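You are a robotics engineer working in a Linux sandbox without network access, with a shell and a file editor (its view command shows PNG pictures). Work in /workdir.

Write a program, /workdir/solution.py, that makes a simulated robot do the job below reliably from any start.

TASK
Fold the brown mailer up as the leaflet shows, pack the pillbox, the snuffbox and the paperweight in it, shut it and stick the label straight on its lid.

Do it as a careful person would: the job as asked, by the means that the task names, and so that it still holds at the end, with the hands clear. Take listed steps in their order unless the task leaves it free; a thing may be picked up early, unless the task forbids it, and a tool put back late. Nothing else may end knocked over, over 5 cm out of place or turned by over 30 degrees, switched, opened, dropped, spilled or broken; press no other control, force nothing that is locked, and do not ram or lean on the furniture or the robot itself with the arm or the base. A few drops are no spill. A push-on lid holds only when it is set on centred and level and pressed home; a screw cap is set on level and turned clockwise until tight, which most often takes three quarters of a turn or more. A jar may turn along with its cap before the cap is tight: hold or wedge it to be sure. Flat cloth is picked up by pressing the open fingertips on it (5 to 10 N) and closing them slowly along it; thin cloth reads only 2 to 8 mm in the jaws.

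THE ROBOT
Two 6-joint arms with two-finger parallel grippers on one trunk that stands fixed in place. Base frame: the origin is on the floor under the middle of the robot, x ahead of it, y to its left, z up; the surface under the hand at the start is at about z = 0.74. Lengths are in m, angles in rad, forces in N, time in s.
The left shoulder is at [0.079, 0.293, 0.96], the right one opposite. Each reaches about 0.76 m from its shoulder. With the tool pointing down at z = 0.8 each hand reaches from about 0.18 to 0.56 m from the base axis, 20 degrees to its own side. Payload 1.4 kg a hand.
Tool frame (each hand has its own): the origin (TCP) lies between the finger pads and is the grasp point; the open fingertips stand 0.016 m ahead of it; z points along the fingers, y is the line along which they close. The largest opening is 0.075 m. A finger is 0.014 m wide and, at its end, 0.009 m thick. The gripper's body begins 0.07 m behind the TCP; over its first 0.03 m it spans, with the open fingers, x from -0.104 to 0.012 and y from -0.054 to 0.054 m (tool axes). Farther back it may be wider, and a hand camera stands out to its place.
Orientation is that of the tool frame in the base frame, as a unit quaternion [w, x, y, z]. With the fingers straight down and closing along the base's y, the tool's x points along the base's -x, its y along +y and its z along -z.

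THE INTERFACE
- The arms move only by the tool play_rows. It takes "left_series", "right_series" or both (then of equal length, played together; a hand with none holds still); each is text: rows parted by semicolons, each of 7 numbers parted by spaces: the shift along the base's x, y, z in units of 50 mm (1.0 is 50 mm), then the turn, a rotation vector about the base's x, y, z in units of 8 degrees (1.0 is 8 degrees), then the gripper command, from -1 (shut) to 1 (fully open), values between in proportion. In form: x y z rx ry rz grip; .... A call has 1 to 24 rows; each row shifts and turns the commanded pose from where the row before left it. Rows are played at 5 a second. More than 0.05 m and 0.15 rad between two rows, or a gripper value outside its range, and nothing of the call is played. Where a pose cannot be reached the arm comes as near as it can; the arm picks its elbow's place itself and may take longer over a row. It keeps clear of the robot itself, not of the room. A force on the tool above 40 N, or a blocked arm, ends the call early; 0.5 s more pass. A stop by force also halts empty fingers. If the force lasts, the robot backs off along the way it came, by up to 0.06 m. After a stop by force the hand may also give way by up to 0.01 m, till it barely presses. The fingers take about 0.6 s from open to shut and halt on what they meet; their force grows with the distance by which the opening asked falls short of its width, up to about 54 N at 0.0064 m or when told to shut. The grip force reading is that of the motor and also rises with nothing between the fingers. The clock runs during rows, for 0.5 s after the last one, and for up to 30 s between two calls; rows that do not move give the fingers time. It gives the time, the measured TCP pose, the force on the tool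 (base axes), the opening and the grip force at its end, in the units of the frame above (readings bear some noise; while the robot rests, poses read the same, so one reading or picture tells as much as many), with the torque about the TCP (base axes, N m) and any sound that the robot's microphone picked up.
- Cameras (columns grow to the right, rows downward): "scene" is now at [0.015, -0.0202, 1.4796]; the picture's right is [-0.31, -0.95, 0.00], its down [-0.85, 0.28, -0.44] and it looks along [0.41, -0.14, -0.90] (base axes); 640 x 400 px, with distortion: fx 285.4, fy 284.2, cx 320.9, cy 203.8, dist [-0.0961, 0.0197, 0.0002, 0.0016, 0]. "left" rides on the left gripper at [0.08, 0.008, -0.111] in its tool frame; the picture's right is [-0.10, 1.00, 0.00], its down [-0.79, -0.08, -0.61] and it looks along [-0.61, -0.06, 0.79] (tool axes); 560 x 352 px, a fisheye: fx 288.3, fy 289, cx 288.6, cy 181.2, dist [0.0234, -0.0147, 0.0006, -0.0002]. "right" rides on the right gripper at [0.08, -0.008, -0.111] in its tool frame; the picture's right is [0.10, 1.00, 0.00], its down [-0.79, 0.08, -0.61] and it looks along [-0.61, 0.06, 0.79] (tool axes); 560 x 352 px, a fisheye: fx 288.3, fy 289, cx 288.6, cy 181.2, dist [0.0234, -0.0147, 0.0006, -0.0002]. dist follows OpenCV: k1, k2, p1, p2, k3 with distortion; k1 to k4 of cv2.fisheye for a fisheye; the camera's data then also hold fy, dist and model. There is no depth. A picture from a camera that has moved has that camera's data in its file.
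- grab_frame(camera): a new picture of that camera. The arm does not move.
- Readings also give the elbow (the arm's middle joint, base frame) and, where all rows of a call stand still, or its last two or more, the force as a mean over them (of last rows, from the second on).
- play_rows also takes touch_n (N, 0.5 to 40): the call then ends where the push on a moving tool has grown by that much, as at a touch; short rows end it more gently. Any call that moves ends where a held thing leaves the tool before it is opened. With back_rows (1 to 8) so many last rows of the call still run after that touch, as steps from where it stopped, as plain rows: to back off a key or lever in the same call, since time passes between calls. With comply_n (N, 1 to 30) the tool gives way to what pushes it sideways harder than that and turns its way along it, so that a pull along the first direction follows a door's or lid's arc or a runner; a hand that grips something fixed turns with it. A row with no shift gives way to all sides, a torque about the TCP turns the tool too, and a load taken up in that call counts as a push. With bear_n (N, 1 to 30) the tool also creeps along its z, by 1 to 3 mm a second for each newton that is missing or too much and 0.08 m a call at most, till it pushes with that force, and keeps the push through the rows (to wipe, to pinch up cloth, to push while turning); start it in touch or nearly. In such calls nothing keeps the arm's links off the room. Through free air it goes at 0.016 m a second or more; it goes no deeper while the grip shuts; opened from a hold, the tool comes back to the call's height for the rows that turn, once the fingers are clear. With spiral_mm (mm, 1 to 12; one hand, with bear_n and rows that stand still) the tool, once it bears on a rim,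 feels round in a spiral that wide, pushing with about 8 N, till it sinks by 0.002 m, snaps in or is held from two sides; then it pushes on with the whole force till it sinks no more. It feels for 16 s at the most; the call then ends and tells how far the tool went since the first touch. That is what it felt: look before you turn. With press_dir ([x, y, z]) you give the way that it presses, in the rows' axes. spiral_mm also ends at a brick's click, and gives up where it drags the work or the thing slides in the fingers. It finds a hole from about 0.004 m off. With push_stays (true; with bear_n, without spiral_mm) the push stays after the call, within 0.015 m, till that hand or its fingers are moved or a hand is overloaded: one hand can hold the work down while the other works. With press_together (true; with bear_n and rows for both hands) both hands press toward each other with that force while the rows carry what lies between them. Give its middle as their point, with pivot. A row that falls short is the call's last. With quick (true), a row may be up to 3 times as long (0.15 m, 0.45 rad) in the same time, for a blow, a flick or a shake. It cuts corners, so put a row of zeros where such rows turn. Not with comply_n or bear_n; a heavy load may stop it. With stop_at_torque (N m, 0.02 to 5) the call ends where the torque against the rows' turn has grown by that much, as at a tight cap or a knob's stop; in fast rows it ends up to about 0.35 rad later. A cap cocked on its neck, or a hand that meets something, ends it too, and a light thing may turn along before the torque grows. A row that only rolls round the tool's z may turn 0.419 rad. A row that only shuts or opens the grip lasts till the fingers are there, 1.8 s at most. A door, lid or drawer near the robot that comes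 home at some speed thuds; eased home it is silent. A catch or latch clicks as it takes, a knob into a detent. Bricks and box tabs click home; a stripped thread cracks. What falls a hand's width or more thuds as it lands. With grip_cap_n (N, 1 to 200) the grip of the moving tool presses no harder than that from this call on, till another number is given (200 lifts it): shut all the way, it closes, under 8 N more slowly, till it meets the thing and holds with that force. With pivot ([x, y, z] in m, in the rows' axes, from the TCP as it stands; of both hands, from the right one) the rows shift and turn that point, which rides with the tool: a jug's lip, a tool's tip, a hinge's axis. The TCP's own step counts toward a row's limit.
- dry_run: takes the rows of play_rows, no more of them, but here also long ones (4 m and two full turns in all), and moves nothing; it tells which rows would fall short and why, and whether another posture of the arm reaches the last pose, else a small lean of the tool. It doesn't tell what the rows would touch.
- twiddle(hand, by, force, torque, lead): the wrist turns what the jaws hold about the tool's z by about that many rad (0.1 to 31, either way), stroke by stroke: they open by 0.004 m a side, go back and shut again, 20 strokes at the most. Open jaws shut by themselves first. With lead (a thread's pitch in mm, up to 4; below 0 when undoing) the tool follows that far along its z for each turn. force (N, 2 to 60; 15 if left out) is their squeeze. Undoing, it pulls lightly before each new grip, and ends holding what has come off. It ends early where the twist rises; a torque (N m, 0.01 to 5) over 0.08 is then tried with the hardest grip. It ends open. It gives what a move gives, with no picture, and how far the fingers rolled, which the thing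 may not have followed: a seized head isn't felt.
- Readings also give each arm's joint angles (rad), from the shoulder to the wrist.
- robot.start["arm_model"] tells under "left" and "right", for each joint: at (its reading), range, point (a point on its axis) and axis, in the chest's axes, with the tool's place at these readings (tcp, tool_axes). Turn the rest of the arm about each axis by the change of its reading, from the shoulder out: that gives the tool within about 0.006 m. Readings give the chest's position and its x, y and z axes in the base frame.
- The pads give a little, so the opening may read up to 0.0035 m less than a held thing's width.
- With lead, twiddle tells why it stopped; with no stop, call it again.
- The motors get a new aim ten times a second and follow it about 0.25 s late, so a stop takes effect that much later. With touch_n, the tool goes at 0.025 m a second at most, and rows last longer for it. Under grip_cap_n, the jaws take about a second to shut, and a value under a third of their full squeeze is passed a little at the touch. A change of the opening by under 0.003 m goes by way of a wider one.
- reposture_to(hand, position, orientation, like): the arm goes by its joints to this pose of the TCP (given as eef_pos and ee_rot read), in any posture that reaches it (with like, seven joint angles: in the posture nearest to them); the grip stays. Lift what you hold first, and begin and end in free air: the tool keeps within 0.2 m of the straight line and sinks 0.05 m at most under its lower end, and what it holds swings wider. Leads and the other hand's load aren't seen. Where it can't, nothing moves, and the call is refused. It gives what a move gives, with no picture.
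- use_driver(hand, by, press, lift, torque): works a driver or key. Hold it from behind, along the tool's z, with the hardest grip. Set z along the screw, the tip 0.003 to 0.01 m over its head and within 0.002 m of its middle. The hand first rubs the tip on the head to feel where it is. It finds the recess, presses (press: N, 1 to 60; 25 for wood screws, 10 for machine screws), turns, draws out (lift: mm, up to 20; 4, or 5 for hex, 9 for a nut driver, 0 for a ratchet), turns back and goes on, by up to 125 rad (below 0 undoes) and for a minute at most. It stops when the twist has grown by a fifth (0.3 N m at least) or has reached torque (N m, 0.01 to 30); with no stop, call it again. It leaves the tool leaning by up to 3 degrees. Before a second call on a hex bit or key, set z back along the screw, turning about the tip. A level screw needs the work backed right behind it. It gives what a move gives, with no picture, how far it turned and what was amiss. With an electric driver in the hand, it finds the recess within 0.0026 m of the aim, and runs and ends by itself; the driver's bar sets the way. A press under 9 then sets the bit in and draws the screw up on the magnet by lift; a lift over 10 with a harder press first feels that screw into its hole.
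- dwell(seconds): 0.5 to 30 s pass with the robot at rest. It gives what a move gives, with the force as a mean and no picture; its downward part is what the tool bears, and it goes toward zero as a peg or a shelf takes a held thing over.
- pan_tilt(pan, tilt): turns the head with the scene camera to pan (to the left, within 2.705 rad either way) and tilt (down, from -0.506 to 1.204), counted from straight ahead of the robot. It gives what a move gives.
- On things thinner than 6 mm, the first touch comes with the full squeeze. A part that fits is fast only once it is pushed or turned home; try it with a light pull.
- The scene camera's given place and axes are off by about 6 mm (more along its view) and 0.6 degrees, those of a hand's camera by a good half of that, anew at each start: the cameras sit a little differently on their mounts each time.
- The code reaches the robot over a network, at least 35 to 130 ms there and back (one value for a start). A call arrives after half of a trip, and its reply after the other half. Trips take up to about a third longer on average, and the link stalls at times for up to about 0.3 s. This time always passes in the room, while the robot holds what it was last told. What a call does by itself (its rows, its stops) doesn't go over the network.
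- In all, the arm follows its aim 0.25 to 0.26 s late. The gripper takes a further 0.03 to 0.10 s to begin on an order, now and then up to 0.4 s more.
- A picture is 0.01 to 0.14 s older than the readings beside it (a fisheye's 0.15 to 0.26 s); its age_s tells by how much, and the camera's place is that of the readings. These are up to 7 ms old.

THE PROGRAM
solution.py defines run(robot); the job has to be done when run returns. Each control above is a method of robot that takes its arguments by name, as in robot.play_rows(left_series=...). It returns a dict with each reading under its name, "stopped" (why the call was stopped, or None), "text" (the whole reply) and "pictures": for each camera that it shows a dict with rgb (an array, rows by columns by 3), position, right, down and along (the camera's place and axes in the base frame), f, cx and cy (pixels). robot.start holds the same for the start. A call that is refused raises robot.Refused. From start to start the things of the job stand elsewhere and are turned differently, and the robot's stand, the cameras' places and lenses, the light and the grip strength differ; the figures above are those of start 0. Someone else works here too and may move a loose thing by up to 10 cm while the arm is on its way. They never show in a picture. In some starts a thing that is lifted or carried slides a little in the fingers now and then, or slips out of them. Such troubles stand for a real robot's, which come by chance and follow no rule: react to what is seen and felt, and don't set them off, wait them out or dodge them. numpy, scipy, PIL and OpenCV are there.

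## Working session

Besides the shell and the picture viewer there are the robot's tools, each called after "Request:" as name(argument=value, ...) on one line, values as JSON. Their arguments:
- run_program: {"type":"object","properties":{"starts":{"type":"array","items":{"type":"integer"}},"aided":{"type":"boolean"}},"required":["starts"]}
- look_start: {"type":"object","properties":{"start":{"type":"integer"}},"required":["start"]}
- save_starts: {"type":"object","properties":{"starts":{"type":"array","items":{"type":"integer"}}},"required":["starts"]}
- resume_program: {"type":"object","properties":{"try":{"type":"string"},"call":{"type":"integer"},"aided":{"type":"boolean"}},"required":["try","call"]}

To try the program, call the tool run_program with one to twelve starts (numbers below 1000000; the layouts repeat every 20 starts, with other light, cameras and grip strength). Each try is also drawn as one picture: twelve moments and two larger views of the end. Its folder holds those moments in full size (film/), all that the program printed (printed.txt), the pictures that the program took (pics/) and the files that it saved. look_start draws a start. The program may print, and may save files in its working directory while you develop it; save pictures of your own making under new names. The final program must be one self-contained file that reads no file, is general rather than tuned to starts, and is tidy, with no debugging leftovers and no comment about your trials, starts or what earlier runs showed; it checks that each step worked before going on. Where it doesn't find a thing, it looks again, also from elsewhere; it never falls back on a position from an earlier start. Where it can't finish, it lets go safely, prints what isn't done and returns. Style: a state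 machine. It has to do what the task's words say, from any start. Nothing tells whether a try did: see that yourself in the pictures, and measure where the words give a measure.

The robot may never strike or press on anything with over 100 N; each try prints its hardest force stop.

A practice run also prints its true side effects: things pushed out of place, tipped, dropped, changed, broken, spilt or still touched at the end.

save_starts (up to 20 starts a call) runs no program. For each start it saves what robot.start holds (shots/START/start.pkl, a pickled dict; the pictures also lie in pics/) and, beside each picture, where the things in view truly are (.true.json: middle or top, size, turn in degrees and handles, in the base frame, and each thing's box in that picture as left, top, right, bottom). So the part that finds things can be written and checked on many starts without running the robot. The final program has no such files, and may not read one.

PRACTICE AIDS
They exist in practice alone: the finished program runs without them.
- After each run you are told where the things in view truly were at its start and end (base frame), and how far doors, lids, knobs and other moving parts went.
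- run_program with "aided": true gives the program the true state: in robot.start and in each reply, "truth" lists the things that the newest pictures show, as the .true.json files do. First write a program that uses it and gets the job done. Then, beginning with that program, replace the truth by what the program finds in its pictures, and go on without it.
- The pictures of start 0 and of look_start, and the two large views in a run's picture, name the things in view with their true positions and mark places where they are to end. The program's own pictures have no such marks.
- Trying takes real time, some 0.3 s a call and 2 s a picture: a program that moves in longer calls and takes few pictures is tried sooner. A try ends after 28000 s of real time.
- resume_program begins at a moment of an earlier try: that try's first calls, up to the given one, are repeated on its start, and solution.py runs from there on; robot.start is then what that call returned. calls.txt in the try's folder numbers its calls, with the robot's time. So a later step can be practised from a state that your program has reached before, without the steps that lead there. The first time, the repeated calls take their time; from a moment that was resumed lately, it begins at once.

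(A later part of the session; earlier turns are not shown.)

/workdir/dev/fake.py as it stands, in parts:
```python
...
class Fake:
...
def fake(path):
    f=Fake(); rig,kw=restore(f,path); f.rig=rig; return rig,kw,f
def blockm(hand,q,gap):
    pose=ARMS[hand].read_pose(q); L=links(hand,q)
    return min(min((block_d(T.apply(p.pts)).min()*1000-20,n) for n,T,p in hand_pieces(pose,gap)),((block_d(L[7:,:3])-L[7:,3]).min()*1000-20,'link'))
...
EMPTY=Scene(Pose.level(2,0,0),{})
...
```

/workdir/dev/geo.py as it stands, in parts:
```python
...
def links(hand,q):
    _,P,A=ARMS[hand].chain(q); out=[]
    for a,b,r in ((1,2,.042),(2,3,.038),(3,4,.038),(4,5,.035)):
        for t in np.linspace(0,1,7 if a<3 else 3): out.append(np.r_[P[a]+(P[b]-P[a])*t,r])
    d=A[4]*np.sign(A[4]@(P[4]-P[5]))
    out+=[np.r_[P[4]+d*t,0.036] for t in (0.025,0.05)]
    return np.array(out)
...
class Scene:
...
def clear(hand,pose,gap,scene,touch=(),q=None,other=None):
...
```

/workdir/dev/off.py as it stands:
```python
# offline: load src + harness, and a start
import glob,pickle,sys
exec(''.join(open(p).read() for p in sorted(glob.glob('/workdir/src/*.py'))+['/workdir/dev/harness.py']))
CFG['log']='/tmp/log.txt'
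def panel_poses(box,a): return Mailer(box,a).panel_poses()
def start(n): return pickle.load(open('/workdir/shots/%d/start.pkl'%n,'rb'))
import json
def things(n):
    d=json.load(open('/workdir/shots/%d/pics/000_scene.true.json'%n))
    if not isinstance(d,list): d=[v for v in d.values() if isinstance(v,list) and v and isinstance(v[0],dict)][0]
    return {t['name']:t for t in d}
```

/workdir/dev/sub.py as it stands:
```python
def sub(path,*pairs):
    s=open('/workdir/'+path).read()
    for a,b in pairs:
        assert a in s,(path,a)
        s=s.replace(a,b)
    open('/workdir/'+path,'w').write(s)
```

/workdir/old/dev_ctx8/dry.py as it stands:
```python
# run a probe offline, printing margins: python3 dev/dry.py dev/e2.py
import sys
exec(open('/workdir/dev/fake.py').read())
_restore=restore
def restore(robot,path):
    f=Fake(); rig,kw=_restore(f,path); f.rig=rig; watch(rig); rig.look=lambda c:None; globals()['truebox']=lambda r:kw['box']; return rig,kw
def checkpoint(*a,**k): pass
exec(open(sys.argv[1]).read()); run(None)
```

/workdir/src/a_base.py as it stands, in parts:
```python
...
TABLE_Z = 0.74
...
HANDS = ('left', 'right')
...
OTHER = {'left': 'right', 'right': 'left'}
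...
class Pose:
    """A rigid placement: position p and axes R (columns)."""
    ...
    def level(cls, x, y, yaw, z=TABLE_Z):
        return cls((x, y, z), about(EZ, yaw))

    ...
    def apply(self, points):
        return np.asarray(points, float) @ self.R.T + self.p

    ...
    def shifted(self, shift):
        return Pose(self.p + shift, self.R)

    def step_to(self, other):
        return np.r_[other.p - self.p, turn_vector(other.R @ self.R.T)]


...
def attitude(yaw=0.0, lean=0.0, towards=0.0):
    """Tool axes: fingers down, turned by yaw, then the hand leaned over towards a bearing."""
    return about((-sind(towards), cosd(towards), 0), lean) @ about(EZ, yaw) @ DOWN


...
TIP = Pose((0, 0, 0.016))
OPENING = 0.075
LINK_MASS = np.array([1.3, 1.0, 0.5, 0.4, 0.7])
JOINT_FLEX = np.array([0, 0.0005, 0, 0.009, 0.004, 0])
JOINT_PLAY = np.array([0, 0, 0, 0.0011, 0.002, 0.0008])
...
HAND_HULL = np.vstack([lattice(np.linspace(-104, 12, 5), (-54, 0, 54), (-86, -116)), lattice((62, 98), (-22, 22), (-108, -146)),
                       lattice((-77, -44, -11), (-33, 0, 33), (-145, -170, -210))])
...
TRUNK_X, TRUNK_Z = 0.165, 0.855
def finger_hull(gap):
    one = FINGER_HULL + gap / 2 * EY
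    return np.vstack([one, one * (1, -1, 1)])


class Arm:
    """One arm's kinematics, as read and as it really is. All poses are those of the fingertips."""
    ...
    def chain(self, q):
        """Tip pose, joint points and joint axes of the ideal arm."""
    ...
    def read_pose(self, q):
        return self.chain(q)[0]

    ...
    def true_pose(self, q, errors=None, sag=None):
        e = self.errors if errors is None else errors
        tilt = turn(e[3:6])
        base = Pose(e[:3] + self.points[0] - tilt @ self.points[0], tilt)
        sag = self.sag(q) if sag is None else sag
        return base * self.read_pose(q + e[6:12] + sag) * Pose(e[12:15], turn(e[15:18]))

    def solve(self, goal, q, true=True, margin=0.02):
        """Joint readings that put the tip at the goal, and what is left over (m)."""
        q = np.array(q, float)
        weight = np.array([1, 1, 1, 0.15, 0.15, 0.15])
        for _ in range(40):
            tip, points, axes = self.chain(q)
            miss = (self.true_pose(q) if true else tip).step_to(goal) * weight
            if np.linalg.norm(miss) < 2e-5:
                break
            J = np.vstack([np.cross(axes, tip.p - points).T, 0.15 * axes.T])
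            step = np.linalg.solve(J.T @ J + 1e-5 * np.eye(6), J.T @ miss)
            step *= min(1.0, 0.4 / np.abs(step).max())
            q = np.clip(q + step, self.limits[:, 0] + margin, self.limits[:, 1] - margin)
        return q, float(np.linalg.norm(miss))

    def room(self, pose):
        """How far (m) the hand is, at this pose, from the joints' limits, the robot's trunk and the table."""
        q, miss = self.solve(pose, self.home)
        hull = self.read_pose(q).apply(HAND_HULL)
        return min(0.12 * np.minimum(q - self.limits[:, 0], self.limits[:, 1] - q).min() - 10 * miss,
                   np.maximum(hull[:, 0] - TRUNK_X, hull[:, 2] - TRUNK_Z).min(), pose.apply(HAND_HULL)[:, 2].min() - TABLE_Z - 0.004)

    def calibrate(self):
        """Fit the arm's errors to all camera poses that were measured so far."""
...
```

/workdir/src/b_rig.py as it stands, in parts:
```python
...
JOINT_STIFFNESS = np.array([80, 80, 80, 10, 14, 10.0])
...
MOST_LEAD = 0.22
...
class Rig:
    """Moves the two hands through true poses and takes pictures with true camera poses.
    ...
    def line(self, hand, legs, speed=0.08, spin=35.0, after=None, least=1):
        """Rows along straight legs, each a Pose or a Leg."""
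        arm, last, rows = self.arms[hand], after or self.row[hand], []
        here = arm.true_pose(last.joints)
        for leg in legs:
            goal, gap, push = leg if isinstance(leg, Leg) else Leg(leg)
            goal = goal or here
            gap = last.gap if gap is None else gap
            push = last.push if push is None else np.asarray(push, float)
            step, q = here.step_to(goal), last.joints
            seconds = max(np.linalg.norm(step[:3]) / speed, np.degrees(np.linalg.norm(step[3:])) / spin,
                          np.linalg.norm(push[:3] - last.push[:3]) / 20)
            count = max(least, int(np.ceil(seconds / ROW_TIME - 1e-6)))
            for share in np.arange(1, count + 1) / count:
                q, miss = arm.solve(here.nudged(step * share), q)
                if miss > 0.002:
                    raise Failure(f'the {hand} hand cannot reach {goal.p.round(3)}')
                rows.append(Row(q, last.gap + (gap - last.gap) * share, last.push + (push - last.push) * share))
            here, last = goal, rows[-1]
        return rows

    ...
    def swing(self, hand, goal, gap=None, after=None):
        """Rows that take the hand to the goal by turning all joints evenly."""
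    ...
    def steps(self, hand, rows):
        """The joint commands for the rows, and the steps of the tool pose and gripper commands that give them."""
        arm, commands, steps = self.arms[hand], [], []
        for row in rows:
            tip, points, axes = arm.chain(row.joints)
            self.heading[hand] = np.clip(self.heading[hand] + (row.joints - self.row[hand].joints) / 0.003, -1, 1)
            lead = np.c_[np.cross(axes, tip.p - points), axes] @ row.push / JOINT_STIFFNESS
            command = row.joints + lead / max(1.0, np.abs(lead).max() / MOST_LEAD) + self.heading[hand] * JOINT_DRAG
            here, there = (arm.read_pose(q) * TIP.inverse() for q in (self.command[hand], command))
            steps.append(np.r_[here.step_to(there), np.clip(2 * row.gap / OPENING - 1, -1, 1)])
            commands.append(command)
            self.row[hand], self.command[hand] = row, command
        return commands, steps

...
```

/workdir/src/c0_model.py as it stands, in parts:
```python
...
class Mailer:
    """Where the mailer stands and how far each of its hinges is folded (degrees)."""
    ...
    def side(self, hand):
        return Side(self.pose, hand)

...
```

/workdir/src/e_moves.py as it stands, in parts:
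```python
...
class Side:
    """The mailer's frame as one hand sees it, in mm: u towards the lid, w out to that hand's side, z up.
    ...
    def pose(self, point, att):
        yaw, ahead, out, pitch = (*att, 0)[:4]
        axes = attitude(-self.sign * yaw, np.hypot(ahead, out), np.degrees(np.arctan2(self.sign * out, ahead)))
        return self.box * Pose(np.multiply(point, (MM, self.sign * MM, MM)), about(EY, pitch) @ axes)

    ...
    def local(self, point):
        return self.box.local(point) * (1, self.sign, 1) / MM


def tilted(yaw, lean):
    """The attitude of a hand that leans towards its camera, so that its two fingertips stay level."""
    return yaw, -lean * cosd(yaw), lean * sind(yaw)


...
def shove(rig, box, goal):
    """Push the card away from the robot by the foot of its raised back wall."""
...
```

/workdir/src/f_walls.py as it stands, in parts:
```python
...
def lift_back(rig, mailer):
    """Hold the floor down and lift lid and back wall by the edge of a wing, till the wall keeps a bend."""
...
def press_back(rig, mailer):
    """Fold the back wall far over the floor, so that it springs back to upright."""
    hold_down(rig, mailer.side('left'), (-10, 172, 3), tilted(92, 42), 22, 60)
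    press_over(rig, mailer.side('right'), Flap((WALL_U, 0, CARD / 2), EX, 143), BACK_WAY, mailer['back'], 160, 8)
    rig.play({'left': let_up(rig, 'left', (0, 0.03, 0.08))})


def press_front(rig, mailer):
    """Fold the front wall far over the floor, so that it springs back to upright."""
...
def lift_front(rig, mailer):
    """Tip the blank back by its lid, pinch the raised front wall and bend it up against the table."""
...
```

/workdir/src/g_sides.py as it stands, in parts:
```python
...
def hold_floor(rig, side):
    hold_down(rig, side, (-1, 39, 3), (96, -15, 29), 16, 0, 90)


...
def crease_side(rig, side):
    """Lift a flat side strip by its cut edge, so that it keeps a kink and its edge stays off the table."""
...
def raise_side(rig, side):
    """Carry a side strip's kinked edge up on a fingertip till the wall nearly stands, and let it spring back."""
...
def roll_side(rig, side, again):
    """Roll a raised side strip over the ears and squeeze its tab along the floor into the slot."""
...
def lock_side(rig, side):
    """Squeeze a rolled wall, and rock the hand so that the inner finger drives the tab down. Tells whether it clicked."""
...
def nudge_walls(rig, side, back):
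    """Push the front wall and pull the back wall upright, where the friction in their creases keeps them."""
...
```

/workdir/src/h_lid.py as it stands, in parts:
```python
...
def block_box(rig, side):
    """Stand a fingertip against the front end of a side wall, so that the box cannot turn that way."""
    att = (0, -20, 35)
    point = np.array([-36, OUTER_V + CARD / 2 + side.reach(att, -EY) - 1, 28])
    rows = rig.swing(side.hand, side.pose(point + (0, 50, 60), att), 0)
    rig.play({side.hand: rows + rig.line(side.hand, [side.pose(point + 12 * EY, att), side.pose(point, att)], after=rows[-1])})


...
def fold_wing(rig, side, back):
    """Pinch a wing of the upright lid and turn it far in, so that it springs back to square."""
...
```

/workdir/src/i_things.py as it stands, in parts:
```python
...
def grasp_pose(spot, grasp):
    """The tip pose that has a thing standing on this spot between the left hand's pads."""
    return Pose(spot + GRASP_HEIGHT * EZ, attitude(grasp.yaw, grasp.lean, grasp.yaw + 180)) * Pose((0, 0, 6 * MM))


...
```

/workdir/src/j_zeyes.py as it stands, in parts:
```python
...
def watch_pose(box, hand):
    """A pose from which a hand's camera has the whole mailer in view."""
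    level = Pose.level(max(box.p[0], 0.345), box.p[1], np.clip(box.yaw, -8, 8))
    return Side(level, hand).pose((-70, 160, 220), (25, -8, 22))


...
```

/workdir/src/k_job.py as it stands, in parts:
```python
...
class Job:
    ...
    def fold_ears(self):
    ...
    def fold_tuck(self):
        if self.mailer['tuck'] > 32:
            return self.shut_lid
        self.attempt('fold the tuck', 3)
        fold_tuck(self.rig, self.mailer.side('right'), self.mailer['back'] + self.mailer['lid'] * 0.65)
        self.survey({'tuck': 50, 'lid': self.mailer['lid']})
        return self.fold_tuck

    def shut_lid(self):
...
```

```bash
cd /workdir; python3 - <<'E'
exec(open('dev/sub.py').read())
s=open('src/a_base.py').read(); a,b=s.index('    def solve('),s.index('    def room(')
s=s[:a]+'''    def solve(self, goal, q, true=True, margin=0.02):
        """Joint readings that put the tip at the goal, and what is left over (m).

        At a joint's limit, the tip's place goes before its attitude.
        """
        q, low, high = np.array(q, float), self.limits[:, 0] + margin, self.limits[:, 1] - margin
        for _ in range(40):
            tip, points, axes = self.chain(q)
            miss = (self.true_pose(q) if true else tip).step_to(goal)
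            J, free = np.vstack([np.cross(axes, tip.p - points).T, axes.T]), np.ones(6, bool)
            for lever in (0.15, 0.025):
                weight = np.repeat([1, lever], 3)
                A = weight[:, None] * J * free
                step = np.linalg.solve(A.T @ A + 1e-5 * np.eye(6), A.T @ (weight * miss))
                free &= ~((q <= low) & (step < 0) | (q >= high) & (step > 0))
                if free.all():
                    break
            if np.abs(step).max() < 5e-5:
                break
            q = np.clip(q + step * min(1.0, 0.4 / np.abs(step).max()), low, high)
        return q, float(np.linalg.norm(miss * np.repeat([1, 0.012], 3)))

'''+s[b:]
open('src/a_base.py','w').write(s)
sub('src/b_rig.py',("""            here, there = (""","""            command = np.clip(command, arm.limits[:, 0] + 0.012, arm.limits[:, 1] - 0.012)
            here, there = ("""),
("""        if miss > 0.002:
            last, miss = arm.solve(goal, arm.home)
""","""        if miss > 0.0001:
            last, miss = min((last, miss), arm.solve(goal, arm.home), key=lambda found: found[1])
"""))
E
cat > dev/sites.py <<'E'
exec(open('/workdir/dev/fake.py').read())
UP={'back':86,'front':86}; EARS=UP|{f'{h} {w} ear':88 for h in HANDS for w in('front','back')}
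def side_all(h):
    def f(rig,m):
        s=m.side(h); hold_floor(rig,m.side(OTHER[h])); 
        if h=='right': nudge_walls(rig,s,86)
        crease_side(rig,s); raise_side(rig,s); roll_side(rig,s,False); lock_side(rig,s)
    return f
def wing(h):
    def f(rig,m): block_box(rig,m.side(OTHER[h])); fold_wing(rig,m.side(h),87)
    return f
ACT={'lift_back':(0.304,{},lambda r,m:lift_back(r,m)),'press_back':(0.304,{'back':26},lambda r,m:press_back(r,m)),
 'shove':(0.304,{'back':85},lambda r,m:shove(r,m.pose,m.pose.shifted((0.11,0,0)))),
 'lift_front':(0.41,{'back':82},lambda r,m:lift_front(r,m)),'press_front':(0.41,{'back':82,'front':50},lambda r,m:press_front(r,m)),
 'ears_r':(0.41,UP,lambda r,m:fold_ears(r,m,'right',('back','front'))),'ears_l':(0.41,UP,lambda r,m:fold_ears(r,m,'left',('back','front'))),
 'side_r':(0.41,EARS,side_all('right')),'side_l':(0.41,EARS,side_all('left')),
 'wing_l':(0.385,EARS,wing('left')),'wing_r':(0.385,EARS,wing('right')),'tuck':(0.385,EARS,lambda r,m:fold_tuck(r,m.side('right'),87)),'shut':(0.385,EARS,lambda r,m:shut_lid(r,m.side('right')))}
def probe(act,y,yaw,dx=0,every=4,full=False):
    x,A,fn=ACT[act]; f=Fake(); rig=f.rig=Rig(f); m=Mailer(Pose.level(x+dx,y,yaw),A); M={}; LOW=[]
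    for a in rig.arms.values(): a.limits=a.limits+(-0.4,0.4)
    rig.play({h:rig.swing(h,watch_pose(m.pose,h)) for h in HANDS}); orig=rig.play
    def note(k,v,w=''):
        if k not in M or v<M[k][0]: M[k]=(v,w)
    def play(rows,*a,**k):
        N=max(len(r) for r in rows.values()); R={h:(rows[h]+[rows[h][-1]]*N)[:N] if h in rows else [rig.row[h]]*N for h in HANDS}
        for i in sorted(set(list(range(0,N,every))+[N-1])):
            C={}
            for h in HANDS:
                r=R[h][i]; tip,P,A=rig.arms[h].chain(r.joints); d=np.c_[np.cross(A,tip.p-P),A]@r.push/JOINT_STIFFNESS; C[h]=r.joints+d/max(1,np.abs(d).max()/MOST_LEAD)
            for h in rows:
                r=R[h][i]; lim=ARMS[h].limits; mm=np.minimum(C[h]-lim[:,0],lim[:,1]-C[h]); note('lim',np.degrees(mm.min()),h[0]+'%d'%(mm.argmin()+1)); note('blk',blockm(h,C[h],r.gap)[0],h[0])
                if h=='right':
                    P=rig.arms[h].true_pose(r.joints).apply(np.vstack([HAND_HULL,finger_hull(r.gap)])); LOW.append(P[P[:,2]<0.822])
            l,r=R['left'][i],R['right'][i]
            if np.linalg.norm(rig.arms['left'].read_pose(l.joints).p-rig.arms['right'].read_pose(r.joints).p)<0.3:
                note('oth',clear('left',ARMS['left'].read_pose(C['left']),l.gap,EMPTY,(),C['left'],('right',ARMS['right'].read_pose(C['right']),r.gap,C['right']))[0]['other'][0]+15)
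        return orig(rows,*a,**k)
    rig.play=play
    try: fn(rig,m)
    except Failure as e: note('lim',-99)
    if full: return M,np.vstack(LOW)
    return '%3d%-2s %3d%-1s %3d'%(*M['lim'],*[min(M['blk'][0],99),M['blk'][1]],min(M.get('oth',(99,))[0],99))
if sys.argv[0].endswith('sites.py'):
    for act in sys.argv[1].split(','):
        for yaw in eval(sys.argv[3]):
            print('%-11s yaw %3d'%(act,yaw),*['| '+probe(act,y,yaw) for y in eval(sys.argv[2])],flush=True)
E
python3 -c "
exec(open('dev/off.py').read()); a=Arm('left',start(0)); print(np.degrees(a.limits).T, np.degrees(a.home))"
(python3 dev/sites.py lift_back,press_back,shove,lift_front,press_front '(-.07,0,.07,.14)' '(-15,0,15)' > /tmp/a.txt) & python3 dev/sites.py ears_r,ears_l,side_r,side_l '(-.07,0,.07,.14)' '(-15,0,15)' > /tmp/b.txt; wait; cat /tmp/a.txt /tmp/b.txt
```

```text
[[-148.  -88.    2.  -88.    2. -118.]
 [ 173.  118.  175.   88.  178.  118.]] [20.8 20.1 86.1 72.9 90.2 20.7]
lift_back   yaw -15 |  27r4  25l  46 |  30l4  24l  46 |  24l4  23l  47 |  18l4  25l  40
lift_back   yaw   0 |  17r4  32l  40 |  18r4  29l  38 |  15r4  26l  38 | -99    25l  39
ears_r      yaw -15 |   7r3  24r  79 |  -3r6  23r  75 | -17r6  23r  71 | -21r6  30r  67
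ears_r      yaw   0 |  21r3  58r  86 |  21r6  58r  81 |  10r6  58r  76 |   0r6  58r  72
ears_r      yaw  15 |  23r4  90r  91 |  29r4  90r  88 |  29r6  90r  83 |  20r6  90r  78
ears_l      yaw -15 |  29l6  90l  60 |  29l4  90l  65 |  23l4  90l  68 |  17l4  90l  73
ears_l      yaw   0 |  10l6  58l  55 |  21l6  58l  59 |  21l3  58l  64 |  23l4  57l  70
ears_l      yaw  15 | -17l6  23l  48 |  -3l6  23l  52 |   7l3  24l  58 |   8l3  23l  65
side_r      yaw -15 |  19r3   9r  21 |  17r3   9r  21 |  21r3   9r  20 |   9l6   9r  13
side_r      yaw   0 |  32r3  23r  20 |  33l4  23r  21 |  28l4  23r  20 |  23l4  23r  20
side_r      yaw  15 |  24r4  47r  21 |  33r4  47r  21 |  33l4  47r  21 |  28l4  47r  20
side_l      yaw -15 |  33l4  77l  27 |  30l4  75l  27 |  26l4  75l  27 |  21l4  76l  27
side_l      yaw   0 |  28r4  51l  27 |  33r4  49l  24 |  31l4  48l  27 |  26l4  50l  27
side_l      yaw  15 |  21l3  12l  18 |  17l3  12l  25 |  19l3  12l  26 |  20l3  11l  27Traceback (most recent call last):
  File "/workdir/dev/sites.py", line 46, in <module>
    print('%-11s yaw %3d'%(act,yaw),*['| '+probe(act,y,yaw) for y in eval(sys.argv[2])],flush=True)
                                           ~~~~~^^^^^^^^^^^
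  File "/workdir/dev/sites.py", line 42, in probe
    return '%3d%-2s %3d%-1s %3d'%(*M['lim'],*[min(M['blk'][0],99),M['blk'][1]],min(M.get('oth',(99,))[0],99))
                                                  ~^^^^^^^
KeyError: 'blk'
```

```bash
cd /workdir; python3 - <<'E'
exec(open('dev/sub.py').read())
sub('dev/sites.py',("    for a in rig.arms.values(): a.limits=a.limits+(-0.4,0.4)\n","""    for a in rig.arms.values():
        def solve(goal,q,*x,a=a,**k):
            q,miss=Arm.solve(a,goal,q,*x,**k)
            if miss>1e-4 and k.get('true',True) and 'blk' in M: note('lim',-np.degrees(miss/0.012),a.hand[0]+'%d'%(np.minimum(q-a.limits[:,0],a.limits[:,1]-q).argmin()+1))
            return q,miss
        a.solve=solve
"""),("    if full:","    note('blk',99)\n    if full:"))
E
(python3 dev/sites.py lift_back,press_back,shove '(-.07,0,.07,.14)' '(-15,0,15)' > /tmp/a.txt) & python3 dev/sites.py lift_front,press_front,ears_r '(-.07,0,.07,.14)' '(-15,0,15)' > /tmp/b.txt; wait; cat /tmp/a.txt /tmp/b.txt
```

```text
lift_back   yaw -15 |  27r4  25l  46 |  30l4  24l  46 |  24l4  23l  47 |  18l4  25l  40
lift_back   yaw   0 |  17r4  32l  40 |  18r4  29l  38 |  15r4  26l  38 | -99    25l  39
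lift_back   yaw  15 | -99    21l  51 | -99    18l  51 | -99    15l  51 | -99    99   99
press_back  yaw -15 |  11r6  39r  99 |  -2r6  40r  99 | -99    92r  99 | -99    99   99
press_back  yaw   0 |  23r4  23l  99 |  16r6  37l  99 |   6l6  54l  99 |  -4l6  64l  99
press_back  yaw  15 |  -1r4 -40l  99 | -99   -39l  99 | -132r4 -18l  99 | -240r3   2l  99
shove       yaw -15 |  11l4  17r  99 |  11l4  17r  99 |  11l4  17r  99 |  11l4  18r  99
shove       yaw   0 |  11l4  19r  99 |  11l4  21r  99 |  11l4  20r  99 |  11l4  21r  99
shove       yaw  15 |  11l4  15r  99 |  11l4  14r  99 |  11l4  16r  99 |  11l4  17r  99
lift_front  yaw -15 |  11l4  -1r  61 |  11l4  -1r  68 |  11l4   0r  67 |  11l4   0r  61
lift_front  yaw   0 |  11l4   7r  45 |  11l4   7r  49 |  11l4   7r  55 |  11l4   7r  59
lift_front  yaw  15 |   7r3  19r  49 |  11l4  18r  45 |  11l4  18r  46 |  11l4  18r  48
press_front yaw -15 |  22l6  37r  51 |  11l6  37r  44 |  -1l6  37r  42 |  -3l6  37r  39
press_front yaw   0 |  29r4  56r  59 |  28l6  56r  52 |  14l6  56r  43 |   1l6  56r  44
press_front yaw  15 |  21r4  44l  76 |  27r4  49l  65 |  30r4  60l  55 |  16l6  62r  48
ears_r      yaw -15 |   7r3  24r  79 |  -3r6  25r  75 | -99    42r  80 | -99    77r  99
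ears_r      yaw   0 |  21r3  58r  86 |  21r6  58r  81 |  10r6  58r  76 |   0r6  58r  72
ears_r      yaw  15 |  23r4  90r  91 |  29r4  90r  88 |  29r6  90r  83 |  20r6  90r  78
```

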